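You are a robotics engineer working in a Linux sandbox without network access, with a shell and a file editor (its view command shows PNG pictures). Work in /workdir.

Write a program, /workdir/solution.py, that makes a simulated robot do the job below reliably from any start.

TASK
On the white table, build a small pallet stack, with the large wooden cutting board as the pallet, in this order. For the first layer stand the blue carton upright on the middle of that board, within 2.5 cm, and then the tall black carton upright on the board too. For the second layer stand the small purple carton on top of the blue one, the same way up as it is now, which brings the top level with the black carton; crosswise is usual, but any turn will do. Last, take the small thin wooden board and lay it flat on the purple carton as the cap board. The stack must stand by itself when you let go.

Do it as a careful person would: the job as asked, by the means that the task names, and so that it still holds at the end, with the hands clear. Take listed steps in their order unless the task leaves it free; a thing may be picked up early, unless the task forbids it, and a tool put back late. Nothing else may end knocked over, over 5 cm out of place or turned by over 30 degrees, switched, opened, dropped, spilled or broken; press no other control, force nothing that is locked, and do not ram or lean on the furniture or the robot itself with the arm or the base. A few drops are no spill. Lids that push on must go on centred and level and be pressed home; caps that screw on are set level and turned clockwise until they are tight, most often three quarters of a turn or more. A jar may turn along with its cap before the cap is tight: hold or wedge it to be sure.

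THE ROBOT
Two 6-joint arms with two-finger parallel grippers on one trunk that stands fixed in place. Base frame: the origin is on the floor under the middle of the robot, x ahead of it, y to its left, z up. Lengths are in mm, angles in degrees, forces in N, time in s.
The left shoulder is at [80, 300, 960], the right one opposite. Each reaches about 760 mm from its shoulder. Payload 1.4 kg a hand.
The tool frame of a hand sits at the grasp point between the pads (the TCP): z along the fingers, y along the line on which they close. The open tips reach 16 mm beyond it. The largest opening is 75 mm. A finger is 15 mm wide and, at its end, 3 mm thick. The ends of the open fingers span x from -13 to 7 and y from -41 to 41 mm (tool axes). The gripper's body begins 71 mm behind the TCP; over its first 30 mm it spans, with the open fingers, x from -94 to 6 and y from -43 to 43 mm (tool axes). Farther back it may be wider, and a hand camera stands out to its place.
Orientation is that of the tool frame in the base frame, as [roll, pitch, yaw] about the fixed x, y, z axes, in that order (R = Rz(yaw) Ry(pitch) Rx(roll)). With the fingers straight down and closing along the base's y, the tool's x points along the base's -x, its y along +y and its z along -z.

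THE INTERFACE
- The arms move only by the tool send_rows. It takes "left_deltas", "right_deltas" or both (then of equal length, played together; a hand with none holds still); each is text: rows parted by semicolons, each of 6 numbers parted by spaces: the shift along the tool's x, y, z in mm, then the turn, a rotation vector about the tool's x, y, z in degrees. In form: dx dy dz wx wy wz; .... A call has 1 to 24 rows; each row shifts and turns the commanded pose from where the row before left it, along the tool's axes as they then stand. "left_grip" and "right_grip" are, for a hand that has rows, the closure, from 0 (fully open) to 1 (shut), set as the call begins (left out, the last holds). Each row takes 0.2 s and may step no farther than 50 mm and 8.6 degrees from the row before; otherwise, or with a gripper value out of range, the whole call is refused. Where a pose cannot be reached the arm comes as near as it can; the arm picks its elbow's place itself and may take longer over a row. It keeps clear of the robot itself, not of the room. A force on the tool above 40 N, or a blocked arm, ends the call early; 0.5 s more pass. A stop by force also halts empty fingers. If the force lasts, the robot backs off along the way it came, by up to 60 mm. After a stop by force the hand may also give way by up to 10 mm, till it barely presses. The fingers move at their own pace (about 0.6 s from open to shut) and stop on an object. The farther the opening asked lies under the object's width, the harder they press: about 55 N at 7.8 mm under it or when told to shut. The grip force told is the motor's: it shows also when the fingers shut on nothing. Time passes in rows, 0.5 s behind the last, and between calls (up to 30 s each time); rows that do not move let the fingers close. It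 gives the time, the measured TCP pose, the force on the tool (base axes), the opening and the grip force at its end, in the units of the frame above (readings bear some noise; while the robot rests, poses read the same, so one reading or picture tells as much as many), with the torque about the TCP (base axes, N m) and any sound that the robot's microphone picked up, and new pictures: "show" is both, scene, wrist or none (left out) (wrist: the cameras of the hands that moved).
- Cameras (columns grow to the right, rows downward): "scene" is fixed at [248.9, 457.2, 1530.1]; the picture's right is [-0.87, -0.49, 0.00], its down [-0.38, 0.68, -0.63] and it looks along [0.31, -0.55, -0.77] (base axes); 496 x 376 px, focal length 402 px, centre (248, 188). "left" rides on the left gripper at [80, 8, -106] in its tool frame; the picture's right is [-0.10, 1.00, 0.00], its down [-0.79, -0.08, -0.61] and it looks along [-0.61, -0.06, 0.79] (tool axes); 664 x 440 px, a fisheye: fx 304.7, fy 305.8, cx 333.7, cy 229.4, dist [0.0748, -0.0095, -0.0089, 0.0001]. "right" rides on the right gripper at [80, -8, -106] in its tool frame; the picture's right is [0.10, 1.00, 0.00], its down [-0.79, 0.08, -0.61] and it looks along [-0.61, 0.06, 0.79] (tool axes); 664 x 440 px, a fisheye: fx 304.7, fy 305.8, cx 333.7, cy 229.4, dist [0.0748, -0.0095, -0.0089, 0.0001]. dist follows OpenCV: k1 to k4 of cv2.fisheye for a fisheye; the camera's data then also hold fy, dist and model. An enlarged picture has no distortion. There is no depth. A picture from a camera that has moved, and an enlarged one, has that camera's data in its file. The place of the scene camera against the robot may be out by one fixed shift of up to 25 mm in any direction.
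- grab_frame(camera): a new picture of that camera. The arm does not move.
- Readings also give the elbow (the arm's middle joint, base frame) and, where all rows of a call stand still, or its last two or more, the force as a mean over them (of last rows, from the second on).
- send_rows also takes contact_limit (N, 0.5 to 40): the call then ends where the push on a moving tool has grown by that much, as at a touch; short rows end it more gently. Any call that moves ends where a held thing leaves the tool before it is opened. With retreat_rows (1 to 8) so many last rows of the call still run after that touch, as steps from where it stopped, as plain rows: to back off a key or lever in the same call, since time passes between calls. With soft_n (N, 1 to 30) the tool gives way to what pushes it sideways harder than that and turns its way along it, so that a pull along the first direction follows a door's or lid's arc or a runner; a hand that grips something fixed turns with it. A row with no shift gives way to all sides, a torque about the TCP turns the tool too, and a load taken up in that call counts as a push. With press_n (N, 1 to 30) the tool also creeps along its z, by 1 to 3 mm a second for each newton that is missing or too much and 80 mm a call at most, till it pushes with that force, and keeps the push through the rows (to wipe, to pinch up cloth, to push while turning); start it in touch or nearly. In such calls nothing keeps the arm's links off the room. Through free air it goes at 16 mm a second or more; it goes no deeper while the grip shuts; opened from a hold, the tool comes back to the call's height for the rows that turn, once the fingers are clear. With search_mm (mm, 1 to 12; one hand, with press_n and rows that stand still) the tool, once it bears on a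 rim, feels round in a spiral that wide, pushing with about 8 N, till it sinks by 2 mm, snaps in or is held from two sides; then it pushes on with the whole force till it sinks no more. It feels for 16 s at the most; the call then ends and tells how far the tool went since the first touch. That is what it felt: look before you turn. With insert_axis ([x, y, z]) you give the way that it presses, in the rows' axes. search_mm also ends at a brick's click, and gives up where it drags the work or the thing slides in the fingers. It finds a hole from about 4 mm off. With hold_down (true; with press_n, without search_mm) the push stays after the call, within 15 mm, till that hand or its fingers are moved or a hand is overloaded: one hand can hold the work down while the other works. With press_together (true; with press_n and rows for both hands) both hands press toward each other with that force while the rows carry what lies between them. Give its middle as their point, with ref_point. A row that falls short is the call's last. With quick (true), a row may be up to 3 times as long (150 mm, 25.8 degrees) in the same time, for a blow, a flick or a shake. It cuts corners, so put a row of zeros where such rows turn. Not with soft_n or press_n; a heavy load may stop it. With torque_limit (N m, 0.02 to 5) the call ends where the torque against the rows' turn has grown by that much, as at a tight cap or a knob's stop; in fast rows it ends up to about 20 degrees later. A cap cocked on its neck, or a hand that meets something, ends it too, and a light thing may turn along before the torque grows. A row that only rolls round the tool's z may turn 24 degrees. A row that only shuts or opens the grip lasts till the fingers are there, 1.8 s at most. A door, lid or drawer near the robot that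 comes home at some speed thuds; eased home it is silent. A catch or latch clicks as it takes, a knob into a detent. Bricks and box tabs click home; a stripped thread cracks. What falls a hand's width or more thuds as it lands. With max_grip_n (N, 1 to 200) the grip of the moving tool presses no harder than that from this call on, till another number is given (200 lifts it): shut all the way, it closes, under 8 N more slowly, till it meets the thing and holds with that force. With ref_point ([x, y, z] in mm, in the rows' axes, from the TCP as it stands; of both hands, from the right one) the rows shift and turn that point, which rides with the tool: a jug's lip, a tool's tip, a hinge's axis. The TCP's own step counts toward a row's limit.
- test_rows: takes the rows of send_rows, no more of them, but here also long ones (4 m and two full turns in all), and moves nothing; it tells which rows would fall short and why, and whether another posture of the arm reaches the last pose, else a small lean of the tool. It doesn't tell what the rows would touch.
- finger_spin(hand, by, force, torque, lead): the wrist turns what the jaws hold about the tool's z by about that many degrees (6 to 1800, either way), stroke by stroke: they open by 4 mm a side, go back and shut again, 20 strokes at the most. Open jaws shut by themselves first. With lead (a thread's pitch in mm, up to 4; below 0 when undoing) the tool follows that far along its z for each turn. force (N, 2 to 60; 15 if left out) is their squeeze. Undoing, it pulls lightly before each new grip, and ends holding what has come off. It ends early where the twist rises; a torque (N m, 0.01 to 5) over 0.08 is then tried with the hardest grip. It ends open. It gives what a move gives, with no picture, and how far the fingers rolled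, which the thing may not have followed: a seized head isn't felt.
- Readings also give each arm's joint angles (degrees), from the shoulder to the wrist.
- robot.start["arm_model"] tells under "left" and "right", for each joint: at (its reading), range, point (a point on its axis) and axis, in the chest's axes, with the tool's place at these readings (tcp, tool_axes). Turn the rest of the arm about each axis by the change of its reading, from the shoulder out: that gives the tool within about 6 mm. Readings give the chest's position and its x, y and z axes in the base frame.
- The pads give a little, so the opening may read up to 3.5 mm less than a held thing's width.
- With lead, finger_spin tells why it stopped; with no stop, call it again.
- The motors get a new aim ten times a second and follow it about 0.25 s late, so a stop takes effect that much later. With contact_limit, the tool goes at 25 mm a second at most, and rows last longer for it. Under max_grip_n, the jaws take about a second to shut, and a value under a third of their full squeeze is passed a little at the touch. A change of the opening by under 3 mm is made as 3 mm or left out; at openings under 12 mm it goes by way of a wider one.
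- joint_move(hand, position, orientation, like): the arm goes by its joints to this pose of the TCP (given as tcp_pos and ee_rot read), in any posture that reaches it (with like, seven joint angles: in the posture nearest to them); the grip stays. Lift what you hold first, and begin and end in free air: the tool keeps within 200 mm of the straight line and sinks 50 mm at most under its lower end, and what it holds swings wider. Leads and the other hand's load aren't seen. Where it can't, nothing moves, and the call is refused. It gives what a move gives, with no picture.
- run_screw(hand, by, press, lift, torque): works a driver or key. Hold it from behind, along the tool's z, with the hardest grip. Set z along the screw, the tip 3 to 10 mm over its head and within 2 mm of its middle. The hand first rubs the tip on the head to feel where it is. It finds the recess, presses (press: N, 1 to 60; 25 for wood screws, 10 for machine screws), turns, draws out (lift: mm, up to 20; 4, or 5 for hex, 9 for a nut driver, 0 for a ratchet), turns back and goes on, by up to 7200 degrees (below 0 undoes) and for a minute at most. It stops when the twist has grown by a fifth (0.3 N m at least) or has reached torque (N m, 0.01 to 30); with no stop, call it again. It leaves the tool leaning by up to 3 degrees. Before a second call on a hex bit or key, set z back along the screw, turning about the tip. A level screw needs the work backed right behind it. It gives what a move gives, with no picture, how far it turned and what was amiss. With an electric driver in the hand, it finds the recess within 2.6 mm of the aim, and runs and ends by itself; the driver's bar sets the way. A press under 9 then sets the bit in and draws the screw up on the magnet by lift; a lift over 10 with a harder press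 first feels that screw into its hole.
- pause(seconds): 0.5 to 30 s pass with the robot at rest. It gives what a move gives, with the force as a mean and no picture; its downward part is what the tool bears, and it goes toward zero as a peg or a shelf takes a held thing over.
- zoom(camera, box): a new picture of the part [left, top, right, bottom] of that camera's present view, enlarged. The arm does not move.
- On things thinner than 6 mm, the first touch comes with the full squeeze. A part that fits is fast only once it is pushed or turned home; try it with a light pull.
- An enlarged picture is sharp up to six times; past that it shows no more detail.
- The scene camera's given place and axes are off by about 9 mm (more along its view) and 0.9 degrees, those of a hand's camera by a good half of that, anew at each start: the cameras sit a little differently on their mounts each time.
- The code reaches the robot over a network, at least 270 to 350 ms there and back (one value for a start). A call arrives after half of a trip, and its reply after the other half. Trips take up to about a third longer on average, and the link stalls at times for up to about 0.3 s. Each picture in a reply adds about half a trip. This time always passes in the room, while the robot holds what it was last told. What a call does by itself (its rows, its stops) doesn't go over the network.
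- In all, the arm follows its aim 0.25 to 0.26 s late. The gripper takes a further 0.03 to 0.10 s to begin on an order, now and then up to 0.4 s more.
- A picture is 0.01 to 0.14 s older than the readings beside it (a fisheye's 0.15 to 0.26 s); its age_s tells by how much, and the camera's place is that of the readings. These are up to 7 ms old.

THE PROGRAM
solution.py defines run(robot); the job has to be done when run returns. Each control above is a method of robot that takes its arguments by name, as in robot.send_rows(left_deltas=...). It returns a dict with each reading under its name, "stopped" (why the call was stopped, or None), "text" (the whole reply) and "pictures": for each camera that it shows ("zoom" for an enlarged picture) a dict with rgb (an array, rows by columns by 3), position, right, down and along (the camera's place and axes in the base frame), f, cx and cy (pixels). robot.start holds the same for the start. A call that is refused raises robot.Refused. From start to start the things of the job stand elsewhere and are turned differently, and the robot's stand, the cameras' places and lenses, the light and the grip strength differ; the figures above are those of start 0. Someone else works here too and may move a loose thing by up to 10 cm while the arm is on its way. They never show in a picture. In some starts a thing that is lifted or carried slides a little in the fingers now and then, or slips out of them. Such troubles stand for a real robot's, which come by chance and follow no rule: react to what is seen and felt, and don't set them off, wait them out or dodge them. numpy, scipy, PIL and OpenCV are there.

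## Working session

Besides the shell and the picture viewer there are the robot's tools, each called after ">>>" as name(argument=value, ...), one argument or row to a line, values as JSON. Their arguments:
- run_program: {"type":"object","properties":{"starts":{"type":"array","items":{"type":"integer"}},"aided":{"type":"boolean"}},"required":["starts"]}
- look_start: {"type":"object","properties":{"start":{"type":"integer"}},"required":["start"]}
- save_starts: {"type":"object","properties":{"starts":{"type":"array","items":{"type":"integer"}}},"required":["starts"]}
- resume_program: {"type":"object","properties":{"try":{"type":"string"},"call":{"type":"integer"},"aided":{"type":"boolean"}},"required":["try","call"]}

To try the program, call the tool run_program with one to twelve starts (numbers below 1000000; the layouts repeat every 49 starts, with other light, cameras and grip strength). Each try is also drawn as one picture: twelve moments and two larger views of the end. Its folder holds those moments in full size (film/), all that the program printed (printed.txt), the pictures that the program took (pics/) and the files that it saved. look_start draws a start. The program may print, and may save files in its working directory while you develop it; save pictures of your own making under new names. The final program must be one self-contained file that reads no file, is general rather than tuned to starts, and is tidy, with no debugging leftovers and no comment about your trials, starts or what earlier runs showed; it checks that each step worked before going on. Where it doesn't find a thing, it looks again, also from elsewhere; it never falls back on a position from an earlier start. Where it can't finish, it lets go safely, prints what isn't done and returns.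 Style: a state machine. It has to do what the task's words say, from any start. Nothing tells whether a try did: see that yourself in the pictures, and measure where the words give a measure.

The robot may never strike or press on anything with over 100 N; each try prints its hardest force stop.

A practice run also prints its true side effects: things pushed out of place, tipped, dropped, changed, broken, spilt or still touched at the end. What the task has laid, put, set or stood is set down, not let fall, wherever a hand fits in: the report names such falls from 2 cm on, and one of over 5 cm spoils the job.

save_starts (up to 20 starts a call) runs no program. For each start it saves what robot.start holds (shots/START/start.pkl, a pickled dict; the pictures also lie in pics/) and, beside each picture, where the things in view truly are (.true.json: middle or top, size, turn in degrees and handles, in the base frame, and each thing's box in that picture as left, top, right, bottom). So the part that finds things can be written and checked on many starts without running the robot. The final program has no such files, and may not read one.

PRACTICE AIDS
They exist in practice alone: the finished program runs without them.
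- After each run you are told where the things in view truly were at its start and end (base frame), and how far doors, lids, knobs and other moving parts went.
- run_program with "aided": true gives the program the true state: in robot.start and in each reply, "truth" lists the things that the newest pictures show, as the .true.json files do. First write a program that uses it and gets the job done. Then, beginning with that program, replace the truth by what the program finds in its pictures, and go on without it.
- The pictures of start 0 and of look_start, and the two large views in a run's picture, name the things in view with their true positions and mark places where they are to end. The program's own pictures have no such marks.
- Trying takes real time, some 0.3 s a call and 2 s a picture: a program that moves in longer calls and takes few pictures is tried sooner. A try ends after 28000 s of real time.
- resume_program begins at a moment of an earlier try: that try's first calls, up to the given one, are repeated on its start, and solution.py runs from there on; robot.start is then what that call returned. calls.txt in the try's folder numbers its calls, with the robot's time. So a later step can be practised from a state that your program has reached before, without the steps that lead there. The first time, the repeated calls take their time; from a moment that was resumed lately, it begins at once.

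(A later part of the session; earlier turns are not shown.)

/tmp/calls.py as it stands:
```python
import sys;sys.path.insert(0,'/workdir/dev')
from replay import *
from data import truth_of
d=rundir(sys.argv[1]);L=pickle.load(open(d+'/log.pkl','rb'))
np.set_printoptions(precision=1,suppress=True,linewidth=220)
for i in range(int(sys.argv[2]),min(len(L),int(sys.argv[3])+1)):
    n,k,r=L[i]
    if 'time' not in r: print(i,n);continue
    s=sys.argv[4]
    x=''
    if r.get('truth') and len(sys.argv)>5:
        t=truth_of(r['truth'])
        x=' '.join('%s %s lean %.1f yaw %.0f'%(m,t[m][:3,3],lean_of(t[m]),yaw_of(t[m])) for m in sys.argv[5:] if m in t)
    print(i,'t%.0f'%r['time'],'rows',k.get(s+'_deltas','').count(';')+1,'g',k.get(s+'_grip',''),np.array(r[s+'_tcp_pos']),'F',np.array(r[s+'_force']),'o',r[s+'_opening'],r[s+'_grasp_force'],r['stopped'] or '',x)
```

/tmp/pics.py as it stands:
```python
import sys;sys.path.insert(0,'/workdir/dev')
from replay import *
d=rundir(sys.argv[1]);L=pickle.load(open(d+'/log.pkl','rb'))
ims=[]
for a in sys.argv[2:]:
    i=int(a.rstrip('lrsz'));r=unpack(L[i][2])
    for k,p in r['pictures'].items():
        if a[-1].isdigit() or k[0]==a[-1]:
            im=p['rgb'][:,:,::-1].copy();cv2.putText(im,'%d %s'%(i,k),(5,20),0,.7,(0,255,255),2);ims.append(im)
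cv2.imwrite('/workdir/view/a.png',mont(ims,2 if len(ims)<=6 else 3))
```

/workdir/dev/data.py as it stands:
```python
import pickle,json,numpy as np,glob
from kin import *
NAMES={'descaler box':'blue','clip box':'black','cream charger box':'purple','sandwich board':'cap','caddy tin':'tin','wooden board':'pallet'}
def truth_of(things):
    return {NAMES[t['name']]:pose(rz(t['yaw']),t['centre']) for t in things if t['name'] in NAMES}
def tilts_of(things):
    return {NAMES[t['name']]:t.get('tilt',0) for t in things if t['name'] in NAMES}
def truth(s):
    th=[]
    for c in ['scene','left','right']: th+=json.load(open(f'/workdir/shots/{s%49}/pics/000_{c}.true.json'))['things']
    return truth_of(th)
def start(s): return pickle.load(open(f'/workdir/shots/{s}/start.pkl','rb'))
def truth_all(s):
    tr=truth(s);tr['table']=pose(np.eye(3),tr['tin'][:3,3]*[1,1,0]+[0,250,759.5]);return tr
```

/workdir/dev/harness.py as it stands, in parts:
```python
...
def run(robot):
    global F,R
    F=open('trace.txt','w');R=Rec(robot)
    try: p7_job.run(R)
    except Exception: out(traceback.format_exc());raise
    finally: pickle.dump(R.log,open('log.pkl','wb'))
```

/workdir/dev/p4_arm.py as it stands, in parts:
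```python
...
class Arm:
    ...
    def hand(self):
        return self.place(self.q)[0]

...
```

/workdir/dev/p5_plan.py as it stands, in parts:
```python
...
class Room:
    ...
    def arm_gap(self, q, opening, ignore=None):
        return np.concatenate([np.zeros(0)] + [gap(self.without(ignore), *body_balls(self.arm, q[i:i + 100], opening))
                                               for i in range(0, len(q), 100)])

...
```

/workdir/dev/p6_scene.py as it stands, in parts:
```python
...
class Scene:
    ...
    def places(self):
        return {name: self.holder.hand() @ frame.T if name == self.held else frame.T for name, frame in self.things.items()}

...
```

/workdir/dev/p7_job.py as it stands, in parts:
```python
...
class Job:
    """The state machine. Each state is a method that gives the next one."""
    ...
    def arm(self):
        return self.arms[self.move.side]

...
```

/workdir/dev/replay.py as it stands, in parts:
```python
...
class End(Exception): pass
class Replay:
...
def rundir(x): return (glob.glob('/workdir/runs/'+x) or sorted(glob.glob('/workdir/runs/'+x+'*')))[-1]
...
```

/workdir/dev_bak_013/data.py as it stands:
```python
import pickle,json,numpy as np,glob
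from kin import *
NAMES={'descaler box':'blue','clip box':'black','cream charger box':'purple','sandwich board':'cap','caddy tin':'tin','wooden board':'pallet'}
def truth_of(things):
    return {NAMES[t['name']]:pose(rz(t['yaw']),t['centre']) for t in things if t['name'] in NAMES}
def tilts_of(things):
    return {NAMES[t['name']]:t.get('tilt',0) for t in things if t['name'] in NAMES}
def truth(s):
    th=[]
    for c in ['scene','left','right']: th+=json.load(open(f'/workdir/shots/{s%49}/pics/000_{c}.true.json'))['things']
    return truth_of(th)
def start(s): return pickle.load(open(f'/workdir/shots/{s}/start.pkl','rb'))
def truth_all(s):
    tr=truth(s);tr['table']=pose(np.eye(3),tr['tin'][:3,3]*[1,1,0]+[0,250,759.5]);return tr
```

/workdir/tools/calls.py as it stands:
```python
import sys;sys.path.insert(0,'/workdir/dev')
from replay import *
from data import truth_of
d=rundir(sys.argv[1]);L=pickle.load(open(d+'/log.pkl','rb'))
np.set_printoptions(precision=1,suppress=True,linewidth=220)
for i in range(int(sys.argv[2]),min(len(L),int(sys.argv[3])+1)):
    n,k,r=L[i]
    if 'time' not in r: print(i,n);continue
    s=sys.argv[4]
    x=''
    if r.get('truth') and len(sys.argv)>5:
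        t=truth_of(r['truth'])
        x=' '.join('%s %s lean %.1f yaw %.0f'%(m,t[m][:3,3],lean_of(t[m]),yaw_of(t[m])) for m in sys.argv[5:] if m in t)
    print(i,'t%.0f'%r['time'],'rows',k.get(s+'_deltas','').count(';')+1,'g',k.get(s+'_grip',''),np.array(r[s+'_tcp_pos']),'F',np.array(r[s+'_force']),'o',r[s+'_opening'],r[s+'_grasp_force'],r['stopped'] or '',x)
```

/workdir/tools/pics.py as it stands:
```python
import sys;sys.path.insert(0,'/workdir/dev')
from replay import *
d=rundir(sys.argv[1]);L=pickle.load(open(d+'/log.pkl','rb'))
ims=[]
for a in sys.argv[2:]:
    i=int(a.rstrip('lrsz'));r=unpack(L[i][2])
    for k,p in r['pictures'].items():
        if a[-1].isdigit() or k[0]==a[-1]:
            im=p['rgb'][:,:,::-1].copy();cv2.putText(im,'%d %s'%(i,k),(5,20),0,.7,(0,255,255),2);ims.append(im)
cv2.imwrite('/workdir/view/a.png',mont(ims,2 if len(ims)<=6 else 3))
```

>>> run_program(
  starts=[8,6,3,4,14,11,12,24,37,1,28,22],
  aided=true,
)

```text
start 8: the program ran to its end; ended at 1634 s after 884 calls; force stops 0; side effects: none; picture: runs/014_start8/film.png
truly, at the start (base frame, mm): descaler box middle [536.0, 148.0, 825.0], turned 0.0 degrees; fruit board top [584.0, -75.0, 774.0], turned 178.0 degrees; clip box middle [424.0, 194.0, 862.0], turned -14.0 degrees; cream charger box middle [531.0, -315.0, 795.0], turned -105.0 degrees; sandwich board middle [620.0, -370.0, 885.0], turned 0.0 degrees; caddy tin middle [620.0, -370.0, 820.0], turned 0.0 degrees; wooden board middle [584.0, -75.0, 767.0], turned 178.0 degrees; menu wedge middle [700.0, 410.0, 665.0], turned -90.0 degrees
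truly, at the end (base frame, mm): descaler box middle [580.0, -78.0, 839.0], turned -3.0 degrees; fruit board top [584.0, -75.0, 774.0], turned 178.0 degrees; clip box middle [491.0, -21.0, 876.0], turned -93.0 degrees; cream charger box middle [567.0, -78.0, 939.0], turned -106.0 degrees; sandwich board middle [621.0, -379.0, 885.0], turned 0.0 degrees; caddy tin middle [620.0, -370.0, 820.0], turned 0.0 degrees
truly, parts that move: bean-to-cup steam wand turns from 0 (shut) to 50 (open) degrees: -0 at the start, -0 to -0 on the way, -0 at the end
Interrupted: stopped in row 7 (right hand): the held thing left the tool; the commanded pose is now the measured one
Not done: no safe way was found to move the cap board. The cap board is not upright on the purple carton.

start 6: the program ran to its end; ended at 840 s after 444 calls; force stops 0; side effects: none; picture: runs/014_start6/film.png
truly, at the start (base frame, mm): descaler box middle [564.0, 77.0, 825.0], turned 0.0 degrees; fruit board top [501.0, -117.0, 774.0], turned 0.0 degrees; clip box middle [451.0, 250.0, 862.0], turned 96.0 degrees; cream charger box middle [465.0, -340.0, 795.0], turned -85.0 degrees; sandwich board middle [570.0, -320.0, 885.0], turned 0.0 degrees; caddy tin middle [570.0, -320.0, 820.0], turned 0.0 degrees; wooden board middle [501.0, -117.0, 767.0], turned 0.0 degrees
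truly, at the end (base frame, mm): descaler box middle [501.0, -116.0, 839.0], turned -45.0 degrees; fruit board top [501.0, -117.0, 774.0], turned 0.0 degrees; clip box middle [410.0, -66.0, 876.0], turned 92.0 degrees; cream charger box middle [499.0, -115.0, 938.0], turned -135.0 degrees; sandwich board middle [498.0, -113.0, 978.0], turned 54.0 degrees; caddy tin middle [570.0, -320.0, 820.0], turned 0.0 degrees; bean-to-cup steam wand middle [258.0, -840.0, 1106.0], turned to -0.0 degrees (shut 0.0, open 50.0)
truly, parts that move: bean-to-cup steam wand turns from 0 (shut) to 50 (open) degrees: -0 at the start, -0 to -0 on the way, -0 at the end
The stack is built.

start 3: the program ran to its end; ended at 896 s after 472 calls; force stops 0; side effects: none; picture: runs/014_start3/film.png
truly, at the start (base frame, mm): descaler box middle [619.0, 290.0, 825.0], turned 0.0 degrees; fruit board top [625.0, 19.0, 774.0], turned 50.0 degrees; clip box middle [499.0, 290.0, 862.0], turned 29.0 degrees; cream charger box middle [572.0, -293.0, 795.0], turned -114.0 degrees; sandwich board middle [670.0, -270.0, 885.0], turned 0.0 degrees; caddy tin middle [670.0, -270.0, 820.0], turned 0.0 degrees; wooden board middle [625.0, 19.0, 767.0], turned 50.0 degrees
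truly, at the end (base frame, mm): descaler box middle [626.0, 16.0, 839.0], turned 4.0 degrees; fruit board top [625.0, 19.0, 774.0], turned 50.0 degrees; clip box middle [649.0, 126.0, 876.0], turned -40.0 degrees; cream charger box middle [623.0, 17.0, 938.0], turned -176.0 degrees; sandwich board middle [623.0, 15.0, 978.0], turned -16.0 degrees; bean-to-cup steam wand middle [358.0, -790.0, 1106.0], turned to -0.0 degrees (shut 0.0, open 50.0)
truly, parts that move: bean-to-cup steam wand turns from 0 (shut) to 50 (open) degrees: -0 at the start, -0 to -0 on the way, -0 at the end
The stack is built.

start 4: the program ran to its end; ended at 769 s after 346 calls; force stops 0; side effects: none; picture: runs/014_start4/film.png
truly, at the start (base frame, mm): descaler box middle [720.0, 200.0, 825.0], turned 0.0 degrees; fruit board top [626.0, -92.0, 774.0], turned -159.0 degrees; clip box middle [506.0, 129.0, 862.0], turned 43.0 degrees; cream charger box middle [463.0, -384.0, 795.0], turned -96.0 degrees; sandwich board middle [620.0, -370.0, 885.0], turned 0.0 degrees; caddy tin middle [620.0, -370.0, 820.0], turned 0.0 degrees; wooden board middle [626.0, -92.0, 767.0], turned -159.0 degrees; menu wedge middle [700.0, 410.0, 665.0], turned -90.0 degrees
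truly, at the end (base frame, mm): descaler box middle [628.0, -93.0, 839.0], turned -55.0 degrees; fruit board top [626.0, -92.0, 774.0], turned -159.0 degrees; clip box middle [522.0, -80.0, 876.0], turned -70.0 degrees; cream charger box middle [625.0, -92.0, 939.0], turned -144.0 degrees; sandwich board middle [620.0, -370.0, 885.0], turned 0.0 degrees; caddy tin middle [620.0, -370.0, 820.0], turned 0.0 degrees
truly, parts that move: bean-to-cup steam wand turns from 0 (shut) to 50 (open) degrees: -0 at the start, -0 to -0 on the way, -0 at the end
Interrupted: stopped in row 8 (left hand): the held thing left the tool; the commanded pose is now the measured one
Not done: no safe way was found to move the cap board. The cap board is not upright on the purple carton.

start 14: the program ran to its end; ended at 795 s after 404 calls; force stops 0; side effects: none; picture: runs/014_start14/film.png
truly, at the start (base frame, mm): descaler box middle [590.0, 179.0, 825.0], turned 0.0 degrees; fruit board top [509.0, -67.0, 774.0], turned 79.0 degrees; clip box middle [377.0, 196.0, 862.0], turned 7.0 degrees; cream charger box middle [452.0, -314.0, 795.0], turned 127.0 degrees; sandwich board middle [570.0, -320.0, 885.0], turned 0.0 degrees; caddy tin middle [570.0, -320.0, 820.0], turned 0.0 degrees; wooden board middle [509.0, -67.0, 767.0], turned 79.0 degrees; menu wedge middle [650.0, 460.0, 665.0], turned -90.0 degrees
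truly, at the end (base frame, mm): descaler box middle [505.0, -68.0, 839.0], turned -11.0 degrees; fruit board top [509.0, -67.0, 774.0], turned 79.0 degrees; clip box middle [574.0, 15.0, 876.0], turned -10.0 degrees; cream charger box middle [505.0, -67.0, 938.0], turned 170.0 degrees; sandwich board middle [506.0, -67.0, 978.0], turned -40.0 degrees; bean-to-cup steam wand middle [258.0, -840.0, 1106.0], turned to -0.0 degrees (shut 0.0, open 50.0); caddy tin middle [570.0, -320.0, 820.0], turned 0.0 degrees
truly, parts that move: bean-to-cup steam wand turns from 0 (shut) to 50 (open) degrees: -0 at the start, -0 to -0 on the way, -0 at the end
The stack is built.

start 11: the program ran to its end; ended at 702 s after 376 calls; force stops 0; side effects: none; picture: runs/014_start11/film.png
truly, at the start (base frame, mm): descaler box middle [609.0, 284.0, 825.0], turned 0.0 degrees; fruit board top [581.0, 28.0, 774.0], turned 160.0 degrees; clip box middle [425.0, 236.0, 862.0], turned 60.0 degrees; cream charger box middle [419.0, -236.0, 795.0], turned -85.0 degrees; sandwich board middle [620.0, -270.0, 885.0], turned 0.0 degrees; caddy tin middle [620.0, -270.0, 820.0], turned 0.0 degrees; wooden board middle [581.0, 28.0, 767.0], turned 160.0 degrees
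truly, at the end (base frame, mm): descaler box middle [581.0, 28.0, 839.0], turned -19.0 degrees; fruit board top [581.0, 28.0, 774.0], turned 160.0 degrees; clip box middle [512.0, 106.0, 876.0], turned 69.0 degrees; cream charger box middle [579.0, 28.0, 938.0], turned 12.0 degrees; sandwich board middle [579.0, 31.0, 978.0], turned 53.0 degrees; bean-to-cup steam wand middle [308.0, -790.0, 1106.0], turned to -0.0 degrees (shut 0.0, open 50.0); caddy tin middle [620.0, -270.0, 820.0], turned 0.0 degrees
truly, parts that move: bean-to-cup steam wand turns from 0 (shut) to 50 (open) degrees: -0 at the start, -0 to -0 on the way, -0 at the end
The stack is built.

start 12: the program ran to its end; ended at 683 s after 358 calls; force stops 0; side effects: none; picture: runs/014_start12/film.png
truly, at the start (base frame, mm): descaler box middle [630.0, 237.0, 825.0], turned 0.0 degrees; fruit board top [586.0, 20.0, 774.0], turned -179.0 degrees; clip box middle [449.0, 174.0, 862.0], turned -89.0 degrees; cream charger box middle [495.0, -267.0, 795.0], turned -128.0 degrees; sandwich board middle [620.0, -270.0, 885.0], turned 0.0 degrees; caddy tin middle [620.0, -270.0, 820.0], turned 0.0 degrees; wooden board middle [586.0, 20.0, 767.0], turned -179.0 degrees
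truly, at the end (base frame, mm): descaler box middle [586.0, 19.0, 839.0], turned 0.0 degrees; fruit board top [586.0, 20.0, 774.0], turned -179.0 degrees; clip box middle [492.0, 71.0, 876.0], turned -90.0 degrees; cream charger box middle [585.0, 21.0, 938.0], turned -121.0 degrees; sandwich board middle [583.0, 19.0, 978.0], turned 89.0 degrees; caddy tin middle [620.0, -270.0, 820.0], turned 0.0 degrees
truly, parts that move: bean-to-cup steam wand turns from 0 (shut) to 50 (open) degrees: -0 at the start, -0 to -0 on the way, -0 at the end
The stack is built.

start 24: the program ran to its end; ended at 666 s after 345 calls; force stops 0; side effects: none; picture: runs/014_start24/film.png
truly, at the start (base frame, mm): descaler box middle [597.0, 96.0, 825.0], turned 0.0 degrees; fruit board top [609.0, -121.0, 774.0], turned -168.0 degrees; clip box middle [517.0, 199.0, 862.0], turned 108.0 degrees; cream charger box middle [457.0, -432.0, 795.0], turned -86.0 degrees; sandwich board middle [620.0, -370.0, 885.0], turned 0.0 degrees; caddy tin middle [620.0, -370.0, 820.0], turned 0.0 degrees; wooden board middle [609.0, -121.0, 767.0], turned -168.0 degrees; menu wedge middle [700.0, 410.0, 665.0], turned -90.0 degrees
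truly, at the end (base frame, mm): descaler box middle [607.0, -123.0, 839.0], turned 13.0 degrees; fruit board top [609.0, -121.0, 774.0], turned -168.0 degrees; clip box middle [506.0, -94.0, 876.0], turned 103.0 degrees; cream charger box middle [606.0, -124.0, 939.0], turned 28.0 degrees; sandwich board middle [620.0, -370.0, 885.0], turned 0.0 degrees; caddy tin middle [620.0, -370.0, 820.0], turned 0.0 degrees
truly, parts that move: bean-to-cup steam wand turns from 0 (shut) to 50 (open) degrees: -0 at the start, -0 to -0 on the way, -0 at the end
Not done: no safe way was found to move the cap board. The cap board is not upright on the purple carton.

start 37: the program ran to its end; ended at 143 s after 58 calls; force stops 0; side effects: store box tipped; picture: runs/014_start37/film.png
truly, at the start (base frame, mm): descaler box middle [735.0, 74.0, 825.0], turned 0.0 degrees; fruit board top [557.0, -111.0, 774.0], turned -21.0 degrees; clip box middle [508.0, 110.0, 862.0], turned -77.0 degrees; cream charger box middle [492.0, -302.0, 795.0], turned 172.0 degrees; sandwich board middle [670.0, -370.0, 885.0], turned 0.0 degrees; wooden board middle [557.0, -111.0, 767.0], turned -21.0 degrees; caddy tin middle [670.0, -370.0, 820.0], turned 0.0 degrees
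truly, at the end (base frame, mm): descaler box middle [735.0, 165.0, 785.0], turned 0.0 degrees; fruit board top [557.0, -111.0, 774.0], turned -21.0 degrees; clip box middle [508.0, 110.0, 862.0], turned -77.0 degrees; cream charger box middle [492.0, -302.0, 795.0], turned 172.0 degrees; sandwich board middle [670.0, -370.0, 885.0], turned 0.0 degrees; bean-to-cup steam wand middle [358.0, -890.0, 1106.0], turned to -0.0 degrees (shut 0.0, open 50.0); caddy tin middle [670.0, -370.0, 820.0], turned 0.0 degrees
truly, parts that move: bean-to-cup steam wand turns from 0 (shut) to 50 (open) degrees: -0 at the start, -0 to -0 on the way, -0 at the end
Not done: no safe way was found to move the blue carton. The blue carton is not upright on the large board. The black carton is not upright on the large board. The purple carton is not upright on the blue carton. The cap board is not upright on the purple carton.

start 1: the program ran to its end; ended at 682 s after 371 calls; force stops 0; side effects: none; picture: runs/014_start1/film.png
truly, at the start (base frame, mm): descaler box middle [608.0, 164.0, 825.0], turned 0.0 degrees; fruit board top [518.0, -50.0, 774.0], turned 151.0 degrees; clip box middle [433.0, 235.0, 862.0], turned 108.0 degrees; cream charger box middle [423.0, -334.0, 795.0], turned 119.0 degrees; sandwich board middle [620.0, -320.0, 885.0], turned 0.0 degrees; caddy tin middle [620.0, -320.0, 820.0], turned 0.0 degrees; wooden board middle [518.0, -50.0, 767.0], turned 151.0 degrees; menu wedge middle [700.0, 460.0, 665.0], turned -90.0 degrees; spare hopper middle [730.0, 620.0, 690.0], turned 0.0 degrees
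truly, at the end (base frame, mm): descaler box middle [518.0, -51.0, 839.0], turned -29.0 degrees; fruit board top [518.0, -50.0, 774.0], turned 151.0 degrees; clip box middle [462.0, 38.0, 876.0], turned 61.0 degrees; cream charger box middle [518.0, -52.0, 938.0], turned -119.0 degrees; sandwich board middle [519.0, -49.0, 978.0], turned 41.0 degrees; caddy tin middle [620.0, -320.0, 820.0], turned 0.0 degrees
truly, parts that move: bean-to-cup steam wand turns from 0 (shut) to 50 (open) degrees: -0 at the start, -0 to -0 on the way, -0 at the end
The stack is built.

start 28: the program ran to its end; ended at 740 s after 352 calls; force stops 0; side effects: none; picture: runs/014_start28/film.png
truly, at the start (base frame, mm): descaler box middle [671.0, 87.0, 825.0], turned 0.0 degrees; fruit board top [592.0, -91.0, 774.0], turned 175.0 degrees; clip box middle [462.0, 215.0, 862.0], turned 118.0 degrees; cream charger box middle [452.0, -368.0, 795.0], turned 12.0 degrees; sandwich board middle [620.0, -320.0, 885.0], turned 0.0 degrees; caddy tin middle [620.0, -320.0, 820.0], turned 0.0 degrees; wooden board middle [592.0, -91.0, 767.0], turned 175.0 degrees
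truly, at the end (base frame, mm): descaler box middle [592.0, -97.0, 839.0], turned -33.0 degrees; fruit board top [591.0, -95.0, 774.0], turned 176.0 degrees; clip box middle [500.0, -38.0, 876.0], turned 87.0 degrees; cream charger box middle [590.0, -95.0, 938.0], turned 59.0 degrees; sandwich board middle [590.0, -92.0, 978.0], turned 58.0 degrees; wooden board middle [591.0, -95.0, 767.0], turned 176.0 degrees; caddy tin middle [620.0, -320.0, 820.0], turned 0.0 degrees; bean-to-cup steam wand middle [308.0, -840.0, 1106.0], turned to -0.0 degrees (shut 0.0, open 50.0)
truly, parts that move: bean-to-cup steam wand turns from 0 (shut) to 50 (open) degrees: -0 at the start, -0 to -0 on the way, -0 at the end
Interrupted: out of reach
The stack is built.

start 22: the program ran to its end; ended at 904 s after 470 calls; force stops 0; side effects: none; picture: runs/014_start22/film.png
truly, at the start (base frame, mm): descaler box middle [544.0, 291.0, 825.0], turned 0.0 degrees; fruit board top [573.0, -64.0, 774.0], turned 3.0 degrees; clip box middle [420.0, 242.0, 862.0], turned 45.0 degrees; cream charger box middle [406.0, -250.0, 795.0], turned 58.0 degrees; sandwich board middle [620.0, -270.0, 885.0], turned 0.0 degrees; caddy tin middle [620.0, -270.0, 820.0], turned 0.0 degrees; wooden board middle [573.0, -64.0, 767.0], turned 3.0 degrees; menu wedge middle [700.0, 510.0, 665.0], turned -90.0 degrees
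truly, at the end (base frame, mm): descaler box middle [572.0, -65.0, 839.0], turned 3.0 degrees; fruit board top [573.0, -64.0, 774.0], turned 3.0 degrees; clip box middle [478.0, -22.0, 876.0], turned 94.0 degrees; cream charger box middle [570.0, -64.0, 938.0], turned 65.0 degrees; sandwich board middle [572.0, -65.0, 978.0], turned 84.0 degrees; caddy tin middle [620.0, -270.0, 820.0], turned 0.0 degrees
truly, parts that move: bean-to-cup steam wand turns from 0 (shut) to 50 (open) degrees: -0 at the start, -0 to -0 on the way, -0 at the end
The stack is built.
```

```bash
cd /workdir; cat runs/014_start37/trace.txt | cut -c1-200; python3 tools/calls.py 014_start37 26 58 left blue
```

```text
survey t=0 cpu=0 
 views ['0.88', '0.89', '0.89', '0.76', '0.90', '0.94', '0.77', '0.94', '0.88', '0.96', '0.88']
  [26] pal 720/755(-1,0,-0,1) blu 363/383(2,1,-0,-0) bla 549/674(-1,1,1,1) pur 310/338(-1,-1,-0,-0) tin 125/189(0,-1,0,0) cap 412/463(1,-1,-0,-0)  
choose t=67 cpu=12 
fetch t=67 cpu=17 blue left cost 6.4 serves None tilt 60 at [ 0.  0. 39.] target [557.3 -98.4 839. ]
  [31]   
  [34]   
  [37]   
  [40]   
  [44]   
choose t=110 cpu=20 
fetch t=110 cpu=25 black right cost 16.8 serves blue tilt 70 at [ 0.   0.  48.5] target [ 482.1 -403.8  862.4]
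  !! [45] blue moved [735.  74. 825.] -> [735.  91. 829.] yaw 0->0 tilt 15
   dev [45] 10 mm 1.4 deg
  [47] *blu 0/101+6/21+11/26(2,-17,-4,0)  
  !! [48] blue moved [735.  92. 829.] -> [735. 165. 785.] yaw 0->0 tilt 90
  [50]   
choose t=125 cpu=29 
withdraw t=125 cpu=30 
  [53]   
  [58]   
report t=142 cpu=32 
26 t67 rows 1 g  [ 299.   480.2 1021.1] F [1.9 2.3 1. ] o 74.9 0.1  blue [735.  74. 825.] lean 0.0 yaw 0
27 t86 rows 11 g  [ 513.4  469.1 1017.6] F [-7.9 -2.8 -4.3] o 74.9 0.0  blue [735.  74. 825.] lean 0.0 yaw 0
28 t89 rows 12 g  [ 691.5  320.3 1074.1] F [-10.6  -0.3  -3.9] o 74.9 0.0  blue [735.  74. 825.] lean 0.0 yaw 0
29 t91 rows 6 g  [ 719.6  232.1 1027.2] F [-4.   0.9 -0.9] o 74.9 0.0  blue [735.  74. 825.] lean 0.0 yaw 0
30 t92 rows 1 g  [ 719.8  231.9 1026.9] F [-9.2  1.5 -2.9] o 74.9 0.1  blue [735.  74. 825.] lean 0.0 yaw 0
31 zoom
32 t95 rows 4 g  [ 730.9  191.5 1006.2] F [1.3 0.2 0.3] o 74.9 0.0  blue [735.  74. 825.] lean 0.0 yaw 0
33 t96 rows 1 g  [ 730.9  191.5 1005.9] F [-2.5  0.2 -0.4] o 74.9 0.0  blue [735.  74. 825.] lean 0.0 yaw 0
34 zoom
35 t99 rows 4 g  [731.5 149.5 976.4] F [-11.4   3.3  -3.1] o 74.9 0.0  blue [735.  74. 825.] lean 0.0 yaw 0
36 t100 rows 1 g  [731.8 149.3 979.4] F [-10.    3.   -2.4] o 74.9 0.0  blue [735.  74. 825.] lean 0.0 yaw 0
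37 zoom
38 t103 rows 4 g  [732.9 105.9 967.6] F [-12.9   5.2  -2.8] o 74.9 0.0  blue [735.  74. 825.] lean 0.0 yaw 0
39 t104 rows 1 g  [732.8 105.4 967.3] F [-16.6   6.5  -2.7] o 74.9 0.0  blue [735.  74. 825.] lean 0.0 yaw 0
40 zoom
41 t107 rows 3 g  [729.2  71.2 940.3] F [-16.4   6.2  -2.3] o 74.9 0.0  blue [735.  74. 825.] lean 0.0 yaw 0
42 t109 rows 4 g 0.040000000000000036 [727.5  72.3 932.6] F [-12.2   5.7  -2.5] o 72.1 0.1  blue [735.  74. 825.] lean 0.0 yaw 0
43 t110 rows 1 g  [727.5  72.3 932.5] F [-12.4   6.2  -1.6] o 72.1 0.2  blue [735.  74. 825.] lean 0.0 yaw 0
44 zoom
45 t118 rows 3 g  [726.  112.8 931.6] F [12.9 -5.1  0.4] o 72.1 0.4  blue [735.  91. 829.] lean 0.0 yaw 0
46 t119 rows 1 g  [725.9 112.8 929.9] F [10.8 -4.2  1.4] o 72.1 0.2  blue [735.  92. 829.] lean 0.0 yaw 0
47 zoom
48 t124 rows 4 g  [722.4 163.1 957.8] F [ 7.9 -2.1  3. ] o 72.1 0.1  blue [735. 165. 785.] lean 0.0 yaw 0
49 t125 rows 1 g  [719.3 163.8 947.8] F [ 4.9 -1.6  0.1] o 72.1 0.1  blue [735. 165. 785.] lean 0.0 yaw 0
50 zoom
51 t130 rows 3 g  [709.9 208.4 951.2] F [11.6 -3.   0.5] o 72.1 0.1  blue [735. 165. 785.] lean 0.0 yaw 0
52 t131 rows 1 g  [709.9 208.3 950.8] F [ 7.3 -2.2  0.9] o 72.1 0.0  blue [735. 165. 785.] lean 0.0 yaw 0
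53 zoom
54 t134 rows 3 g  [696.7 247.7 960.1] F [-2.4  0.  -1. ] o 72.1 0.0  blue [735. 165. 785.] lean 0.0 yaw 0
55 t138 rows 12 g  [550.1 436.  996. ] F [ 1.6  0.6 -0.6] o 72.1 0.1  blue [735. 165. 785.] lean 0.0 yaw 0
56 t141 rows 12 g  [ 315.9  479.5 1023.1] F [3.7 3.1 1.3] o 72.1 0.0  blue [735. 165. 785.] lean 0.0 yaw 0
57 t142 rows 1 g  [ 315.9  479.5 1023. ] F [2.  2.5 2.3] o 72.1 0.1  blue [735. 165. 785.] lean 0.0 yaw 0
58 zoom
```

```bash
cd /workdir; for s in 8 4 24; do echo "=== $s"; grep -E '!!|STOP|stopped|dev|SOUND|^(fetch|aim|finish|search|set_down|lower|withdraw)' runs/014_start$s/trace.txt | cut -c1-170; done
```

```text
=== 8
fetch t=66 cpu=28 black left cost 15.6 serves blue tilt 60 at [ 0.   0.  48.5] target [674.7 169.3 862.5]
aim t=160 cpu=40 
aim t=214 cpu=62 
set_down t=223 cpu=68 black left cost 13.0 serves blue tilt 60 at [ 2.3 -0.7 57.4] target [674.7 169.3 862.5]
fetch t=247 cpu=76 blue left cost 2.8 serves None tilt 70 at [ 0.  0. 23.] target [589.4 -80.9 838.9]
aim t=327 cpu=93 
aim t=344 cpu=98 
set_down t=356 cpu=102 blue left cost 0.9 serves None tilt 67 at [ 0.4 -0.2 28.3] target [590.4 -80.9 839.1]
fetch t=381 cpu=111 black left cost 68.5 serves None tilt 60 at [ 0.   0.  48.5] target [497.  -27.8 876.5]
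aim t=446 cpu=121 
aim t=465 cpu=127 
set_down t=482 cpu=133 black left cost 67.1 serves None tilt 60 at [ 1.6 -0.  43.7] target [497.1 -26.9 876.4]
fetch t=504 cpu=139 purple right cost 13.4 serves purple DRAG tilt -0 at [42.  0. 17.] target [ 445.5 -291.   795.3]
   dev [288] 9 mm 0.9 deg
   dev [299] 11 mm 2.4 deg
fetch t=592 cpu=149 purple right cost 8.1 serves None tilt 50 at [0. 0. 6.] target [588.5 -82.  939.6]
aim t=645 cpu=157 
STOPPED stopped in row 7 (right hand): the held thing left the tool; the commanded pose is now the measured one
stopped stopped in row 7 (right hand): the held thing left the tool; the commanded pose is now the measured one t=652 cpu=159 
fetch t=656 cpu=163 purple right cost 8.1 serves None tilt 50 at [0. 0. 6.] target [588.5 -81.8 939.5]
aim t=684 cpu=165 
set_down t=722 cpu=176 purple right cost 7.0 serves None tilt 51 at [-0.   1.   4.8] target [588.3 -81.9 939.5]
fetch t=746 cpu=185 cap right cost 5.6 serves None tilt 0 at [-73.  44.   0.] target [588.9 -82.1 979.4]
   dev [402] 10 mm 1.2 deg
  !! [441] cap moved [ 620. -370.  885.] -> [ 621. -370.  889.] yaw 0->0 tilt 5
aim t=834 cpu=202 
set_down t=876 cpu=215 cap right cost 3.1 serves None tilt -0 at [-73.8  42.9  -0.1] target [589.2 -81.3 979.5]
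aim t=898 cpu=223 
set_down t=903 cpu=224 cap right cost 3.2 serves None tilt 0 at [-72.3  42.6   0. ] target [590.3 -79.  979.5]
aim t=924 cpu=232 
set_down t=930 cpu=233 cap right cost 3.2 serves None tilt 0 at [-72.   42.8  -0. ] target [590.2 -77.7 979.4]
aim t=952 cpu=241 
set_down t=957 cpu=243 cap right cost 3.2 serves None tilt 0 at [-72.9  42.3   0.1] target [590.1 -78.  979.3]
aim t=980 cpu=250 
   dev [526] 10 mm 1.3 deg
set_down t=986 cpu=252 cap right cost 3.3 serves None tilt -0 at [-73.1  42.4   0.2] target [589.5 -77.7 979.2]
aim t=1008 cpu=259 
set_down t=1014 cpu=261 cap right cost 3.7 serves None tilt 0 at [-71.5  43.   -0.1] target [588.3 -76.9 979.2]
aim t=1036 cpu=268 
set_down t=1041 cpu=270 cap right cost 3.8 serves None tilt 0 at [-71.7  43.3  -0.1] target [588.  -76.6 979.1]
aim t=1062 cpu=277 
set_down t=1068 cpu=279 cap right cost 4.1 serves None tilt 0 at [-71.1  44.   -0.1] target [586.6 -75.7 979. ]
aim t=1089 cpu=286 
set_down t=1094 cpu=288 cap right cost 4.1 serves None tilt -0 at [-73.3  42.3   0.2] target [586.8 -78.1 978.9]
aim t=1117 cpu=294 
set_down t=1122 cpu=296 cap right cost 4.2 serves None tilt -0 at [-72.5  42.7   0.1] target [586.9 -77.4 978.9]
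aim t=1145 cpu=303 
set_down t=1150 cpu=304 cap right cost 4.8 serves None tilt 0 at [-71.7  43.4  -0. ] target [584.8 -76.9 978.9]
aim t=1174 cpu=311 
aim t=1216 cpu=324 
set_down t=1227 cpu=328 cap right cost 1.1 serves cap tilt -0 at [-75.9  48.3  -0.3] target [ 624.7 -377.9  885.3]
aim t=1250 cpu=337 
set_down t=1256 cpu=339 cap right cost 1.1 serves cap tilt -0 at [-76.9  48.    0.1] target [ 624.7 -377.9  885.3]
fetch t=1285 cpu=347 cap right cost 7.5 serves None tilt 0 at [-73.  44.   0.] target [580.8 -82.9 978.9]
  !! [707] cap moved [ 620. -374.  885.] -> [ 621. -375.  889.] yaw 0->0 tilt 5
aim t=1315 cpu=351 
set_down t=1356 cpu=364 cap right cost 5.4 serves None tilt -0 at [-72.4  42.8  -0. ] target [580.9 -82.8 979. ]
aim t=1378 cpu=371 
set_down t=1384 cpu=374 cap right cost 4.9 serves None tilt -0 at [-74.1  41.7   0.5] target [581.2 -83.4 978.9]
aim t=1406 cpu=381 
set_down t=1411 cpu=383 cap right cost 5.2 serves None tilt -0 at [-75.3  41.6   0.7] target [580.8 -84.  978.8]
aim t=1433 cpu=391 
set_down t=1438 cpu=392 cap right cost 5.9 serves None tilt -0 at [-75.7  41.4   0.7] target [579.3 -84.1 978.7]
aim t=1460 cpu=400 
set_down t=1466 cpu=402 cap right cost 6.4 serves None tilt -0 at [-74.8  42.    0.6] target [578.  -82.8 978.7]
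aim t=1488 cpu=409 
set_down t=1535 cpu=429 cap right cost 1.3 serves cap tilt -0 at [-75.5  41.7   0.7] target [ 624.7 -381.9  885.3]
withdraw t=1564 cpu=441 
=== 4
fetch t=68 cpu=34 blue left cost 9.6 serves None tilt 70 at [ 0.  0. 39.] target [628.8 -98.5 838.9]
aim t=141 cpu=38 
aim t=149 cpu=42 
   dev [56] 9 mm 0.9 deg
   dev [65] 13 mm 1.5 deg
   dev [71] 10 mm 0.7 deg
set_down t=192 cpu=59 blue left cost 1.1 serves None tilt 67 at [ 2.8  0.1 62.1] target [628.7 -99.  839. ]
   dev [74] 9 mm 1.2 deg
   dev [84] 9 mm 0.7 deg
fetch t=216 cpu=66 black left cost 66.9 serves None tilt 60 at [ 0.   0.  48.5] target [522.2 -84.7 876.1]
aim t=288 cpu=75 
STOPPED stopped in row 8 (left hand): the held thing left the tool; the commanded pose is now the measured one
stopped stopped in row 8 (left hand): the held thing left the tool; the commanded pose is now the measured one t=301 cpu=78 
fetch t=306 cpu=86 black left cost 67.0 serves None tilt 60 at [ 0.   0.  48.5] target [522.4 -85.9 876.2]
fetch t=325 cpu=94 black left cost 67.0 serves None tilt 60 at [ 0.   0.  48.5] target [523.  -86.3 876.3]
aim t=371 cpu=98 
   dev [178] 9 mm 1.3 deg
aim t=406 cpu=109 
set_down t=412 cpu=111 black left cost 65.2 serves None tilt 58 at [-1.8  0.1 55. ] target [523.5 -87.1 876.2]
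fetch t=435 cpu=124 purple right cost 12.9 serves purple DRAG tilt -10 at [-42.   0.   6.] target [ 437.4 -392.9  794.2]
fetch t=520 cpu=136 purple right cost 10.5 serves None tilt 50 at [ 0.  0. 17.] target [ 631.5 -100.5  939. ]
aim t=603 cpu=157 
aim t=616 cpu=161 
aim t=654 cpu=177 
set_down t=671 cpu=186 purple right cost 8.2 serves None tilt 43 at [-1.  -0.2 24.6] target [630.7 -99.1 939. ]
fetch t=705 cpu=201 cap right cost 5.4 serves None tilt 0 at [-73.  44.   0.] target [629.4 -98.  979.2]
withdraw t=750 cpu=227 
=== 24
fetch t=66 cpu=32 blue left cost 9.4 serves blue tilt 40 at [ 0.  0. 23.] target [521.6  47.6 825. ]
   dev [52] 9 mm 0.7 deg
aim t=153 cpu=39 
set_down t=174 cpu=49 blue left cost 5.9 serves blue tilt 41 at [-1.8  0.  22. ] target [521.6  47.6 825. ]
fetch t=196 cpu=54 blue right cost 2.2 serves None tilt 40 at [ 0.  0. 23.] target [ 608.4 -118.9  838.8]
aim t=287 cpu=65 
set_down t=308 cpu=71 blue right cost 1.0 serves None tilt 40 at [-1.3 -0.4 21.9] target [ 608.9 -120.5  838.8]
fetch t=329 cpu=78 black left cost 15.7 serves None tilt 60 at [ 0.   0.  48.5] target [504.4 -90.3 876.4]
aim t=396 cpu=87 
set_down t=430 cpu=98 black left cost 14.5 serves None tilt 60 at [ 0.5 -0.1 51.4] target [504.5 -92.1 876.5]
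fetch t=453 cpu=104 purple right cost 12.1 serves None tilt 40 at [0. 0. 6.] target [ 607.2 -120.9  939.1]
aim t=524 cpu=112 
aim t=547 cpu=122 
aim t=562 cpu=129 
set_down t=591 cpu=136 purple right cost 14.8 serves None tilt 37 at [4.  0.2 4.1] target [ 607.2 -120.2  939.2]
fetch t=613 cpu=152 cap right cost 9.4 serves None tilt 0 at [-73.  44.   0.] target [ 607.2 -120.4  979.1]
withdraw t=645 cpu=168 
```

```bash
cd /workdir; cat > /tmp/t19.py <<'E'
import sys;sys.path.insert(0,'/workdir/dev')
from replay import *
np.set_printoptions(precision=1,suppress=True,linewidth=200)
import harness
R=Replay(rundir(sys.argv[1]));job=Job(R);lo=int(sys.argv[2]);hi=int(sys.argv[3])
p6_scene.DEBUG=lambda *a:None
def log(state,job): 
    if R.i>=lo: print(R.i,state)
p7_job.LOG=log
def note(arm,call,d,a):
    if R.i>=lo:
        room=job.planner.room(arm.side,job.scene.places())
        print(R.i,'hand',arm.hand()[:3,3],'read',arm.reading[:3,3],'q',arm.q,'due',call[-1],'d %.1f'%d,'gap now %.1f'%room.arm_gap(arm.q[None],arm.opening)[0],'planned',room.arm_gap(call,arm.opening),'surplus',arm.surplus)
    if R.i>=hi: raise End()
p4_arm.NOTE=note
try: job.run()
except End: pass
E
python3 /tmp/t19.py 014_start37 30 49;  python3 tools/pics.py 014_start37 43l 44 46l 47
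```

```text
Traceback (most recent call last):
  File "/tmp/t19.py", line 15, in <module>
    p4_arm.NOTE=note
    ^^^^^^
NameError: name 'p4_arm' is not defined
```

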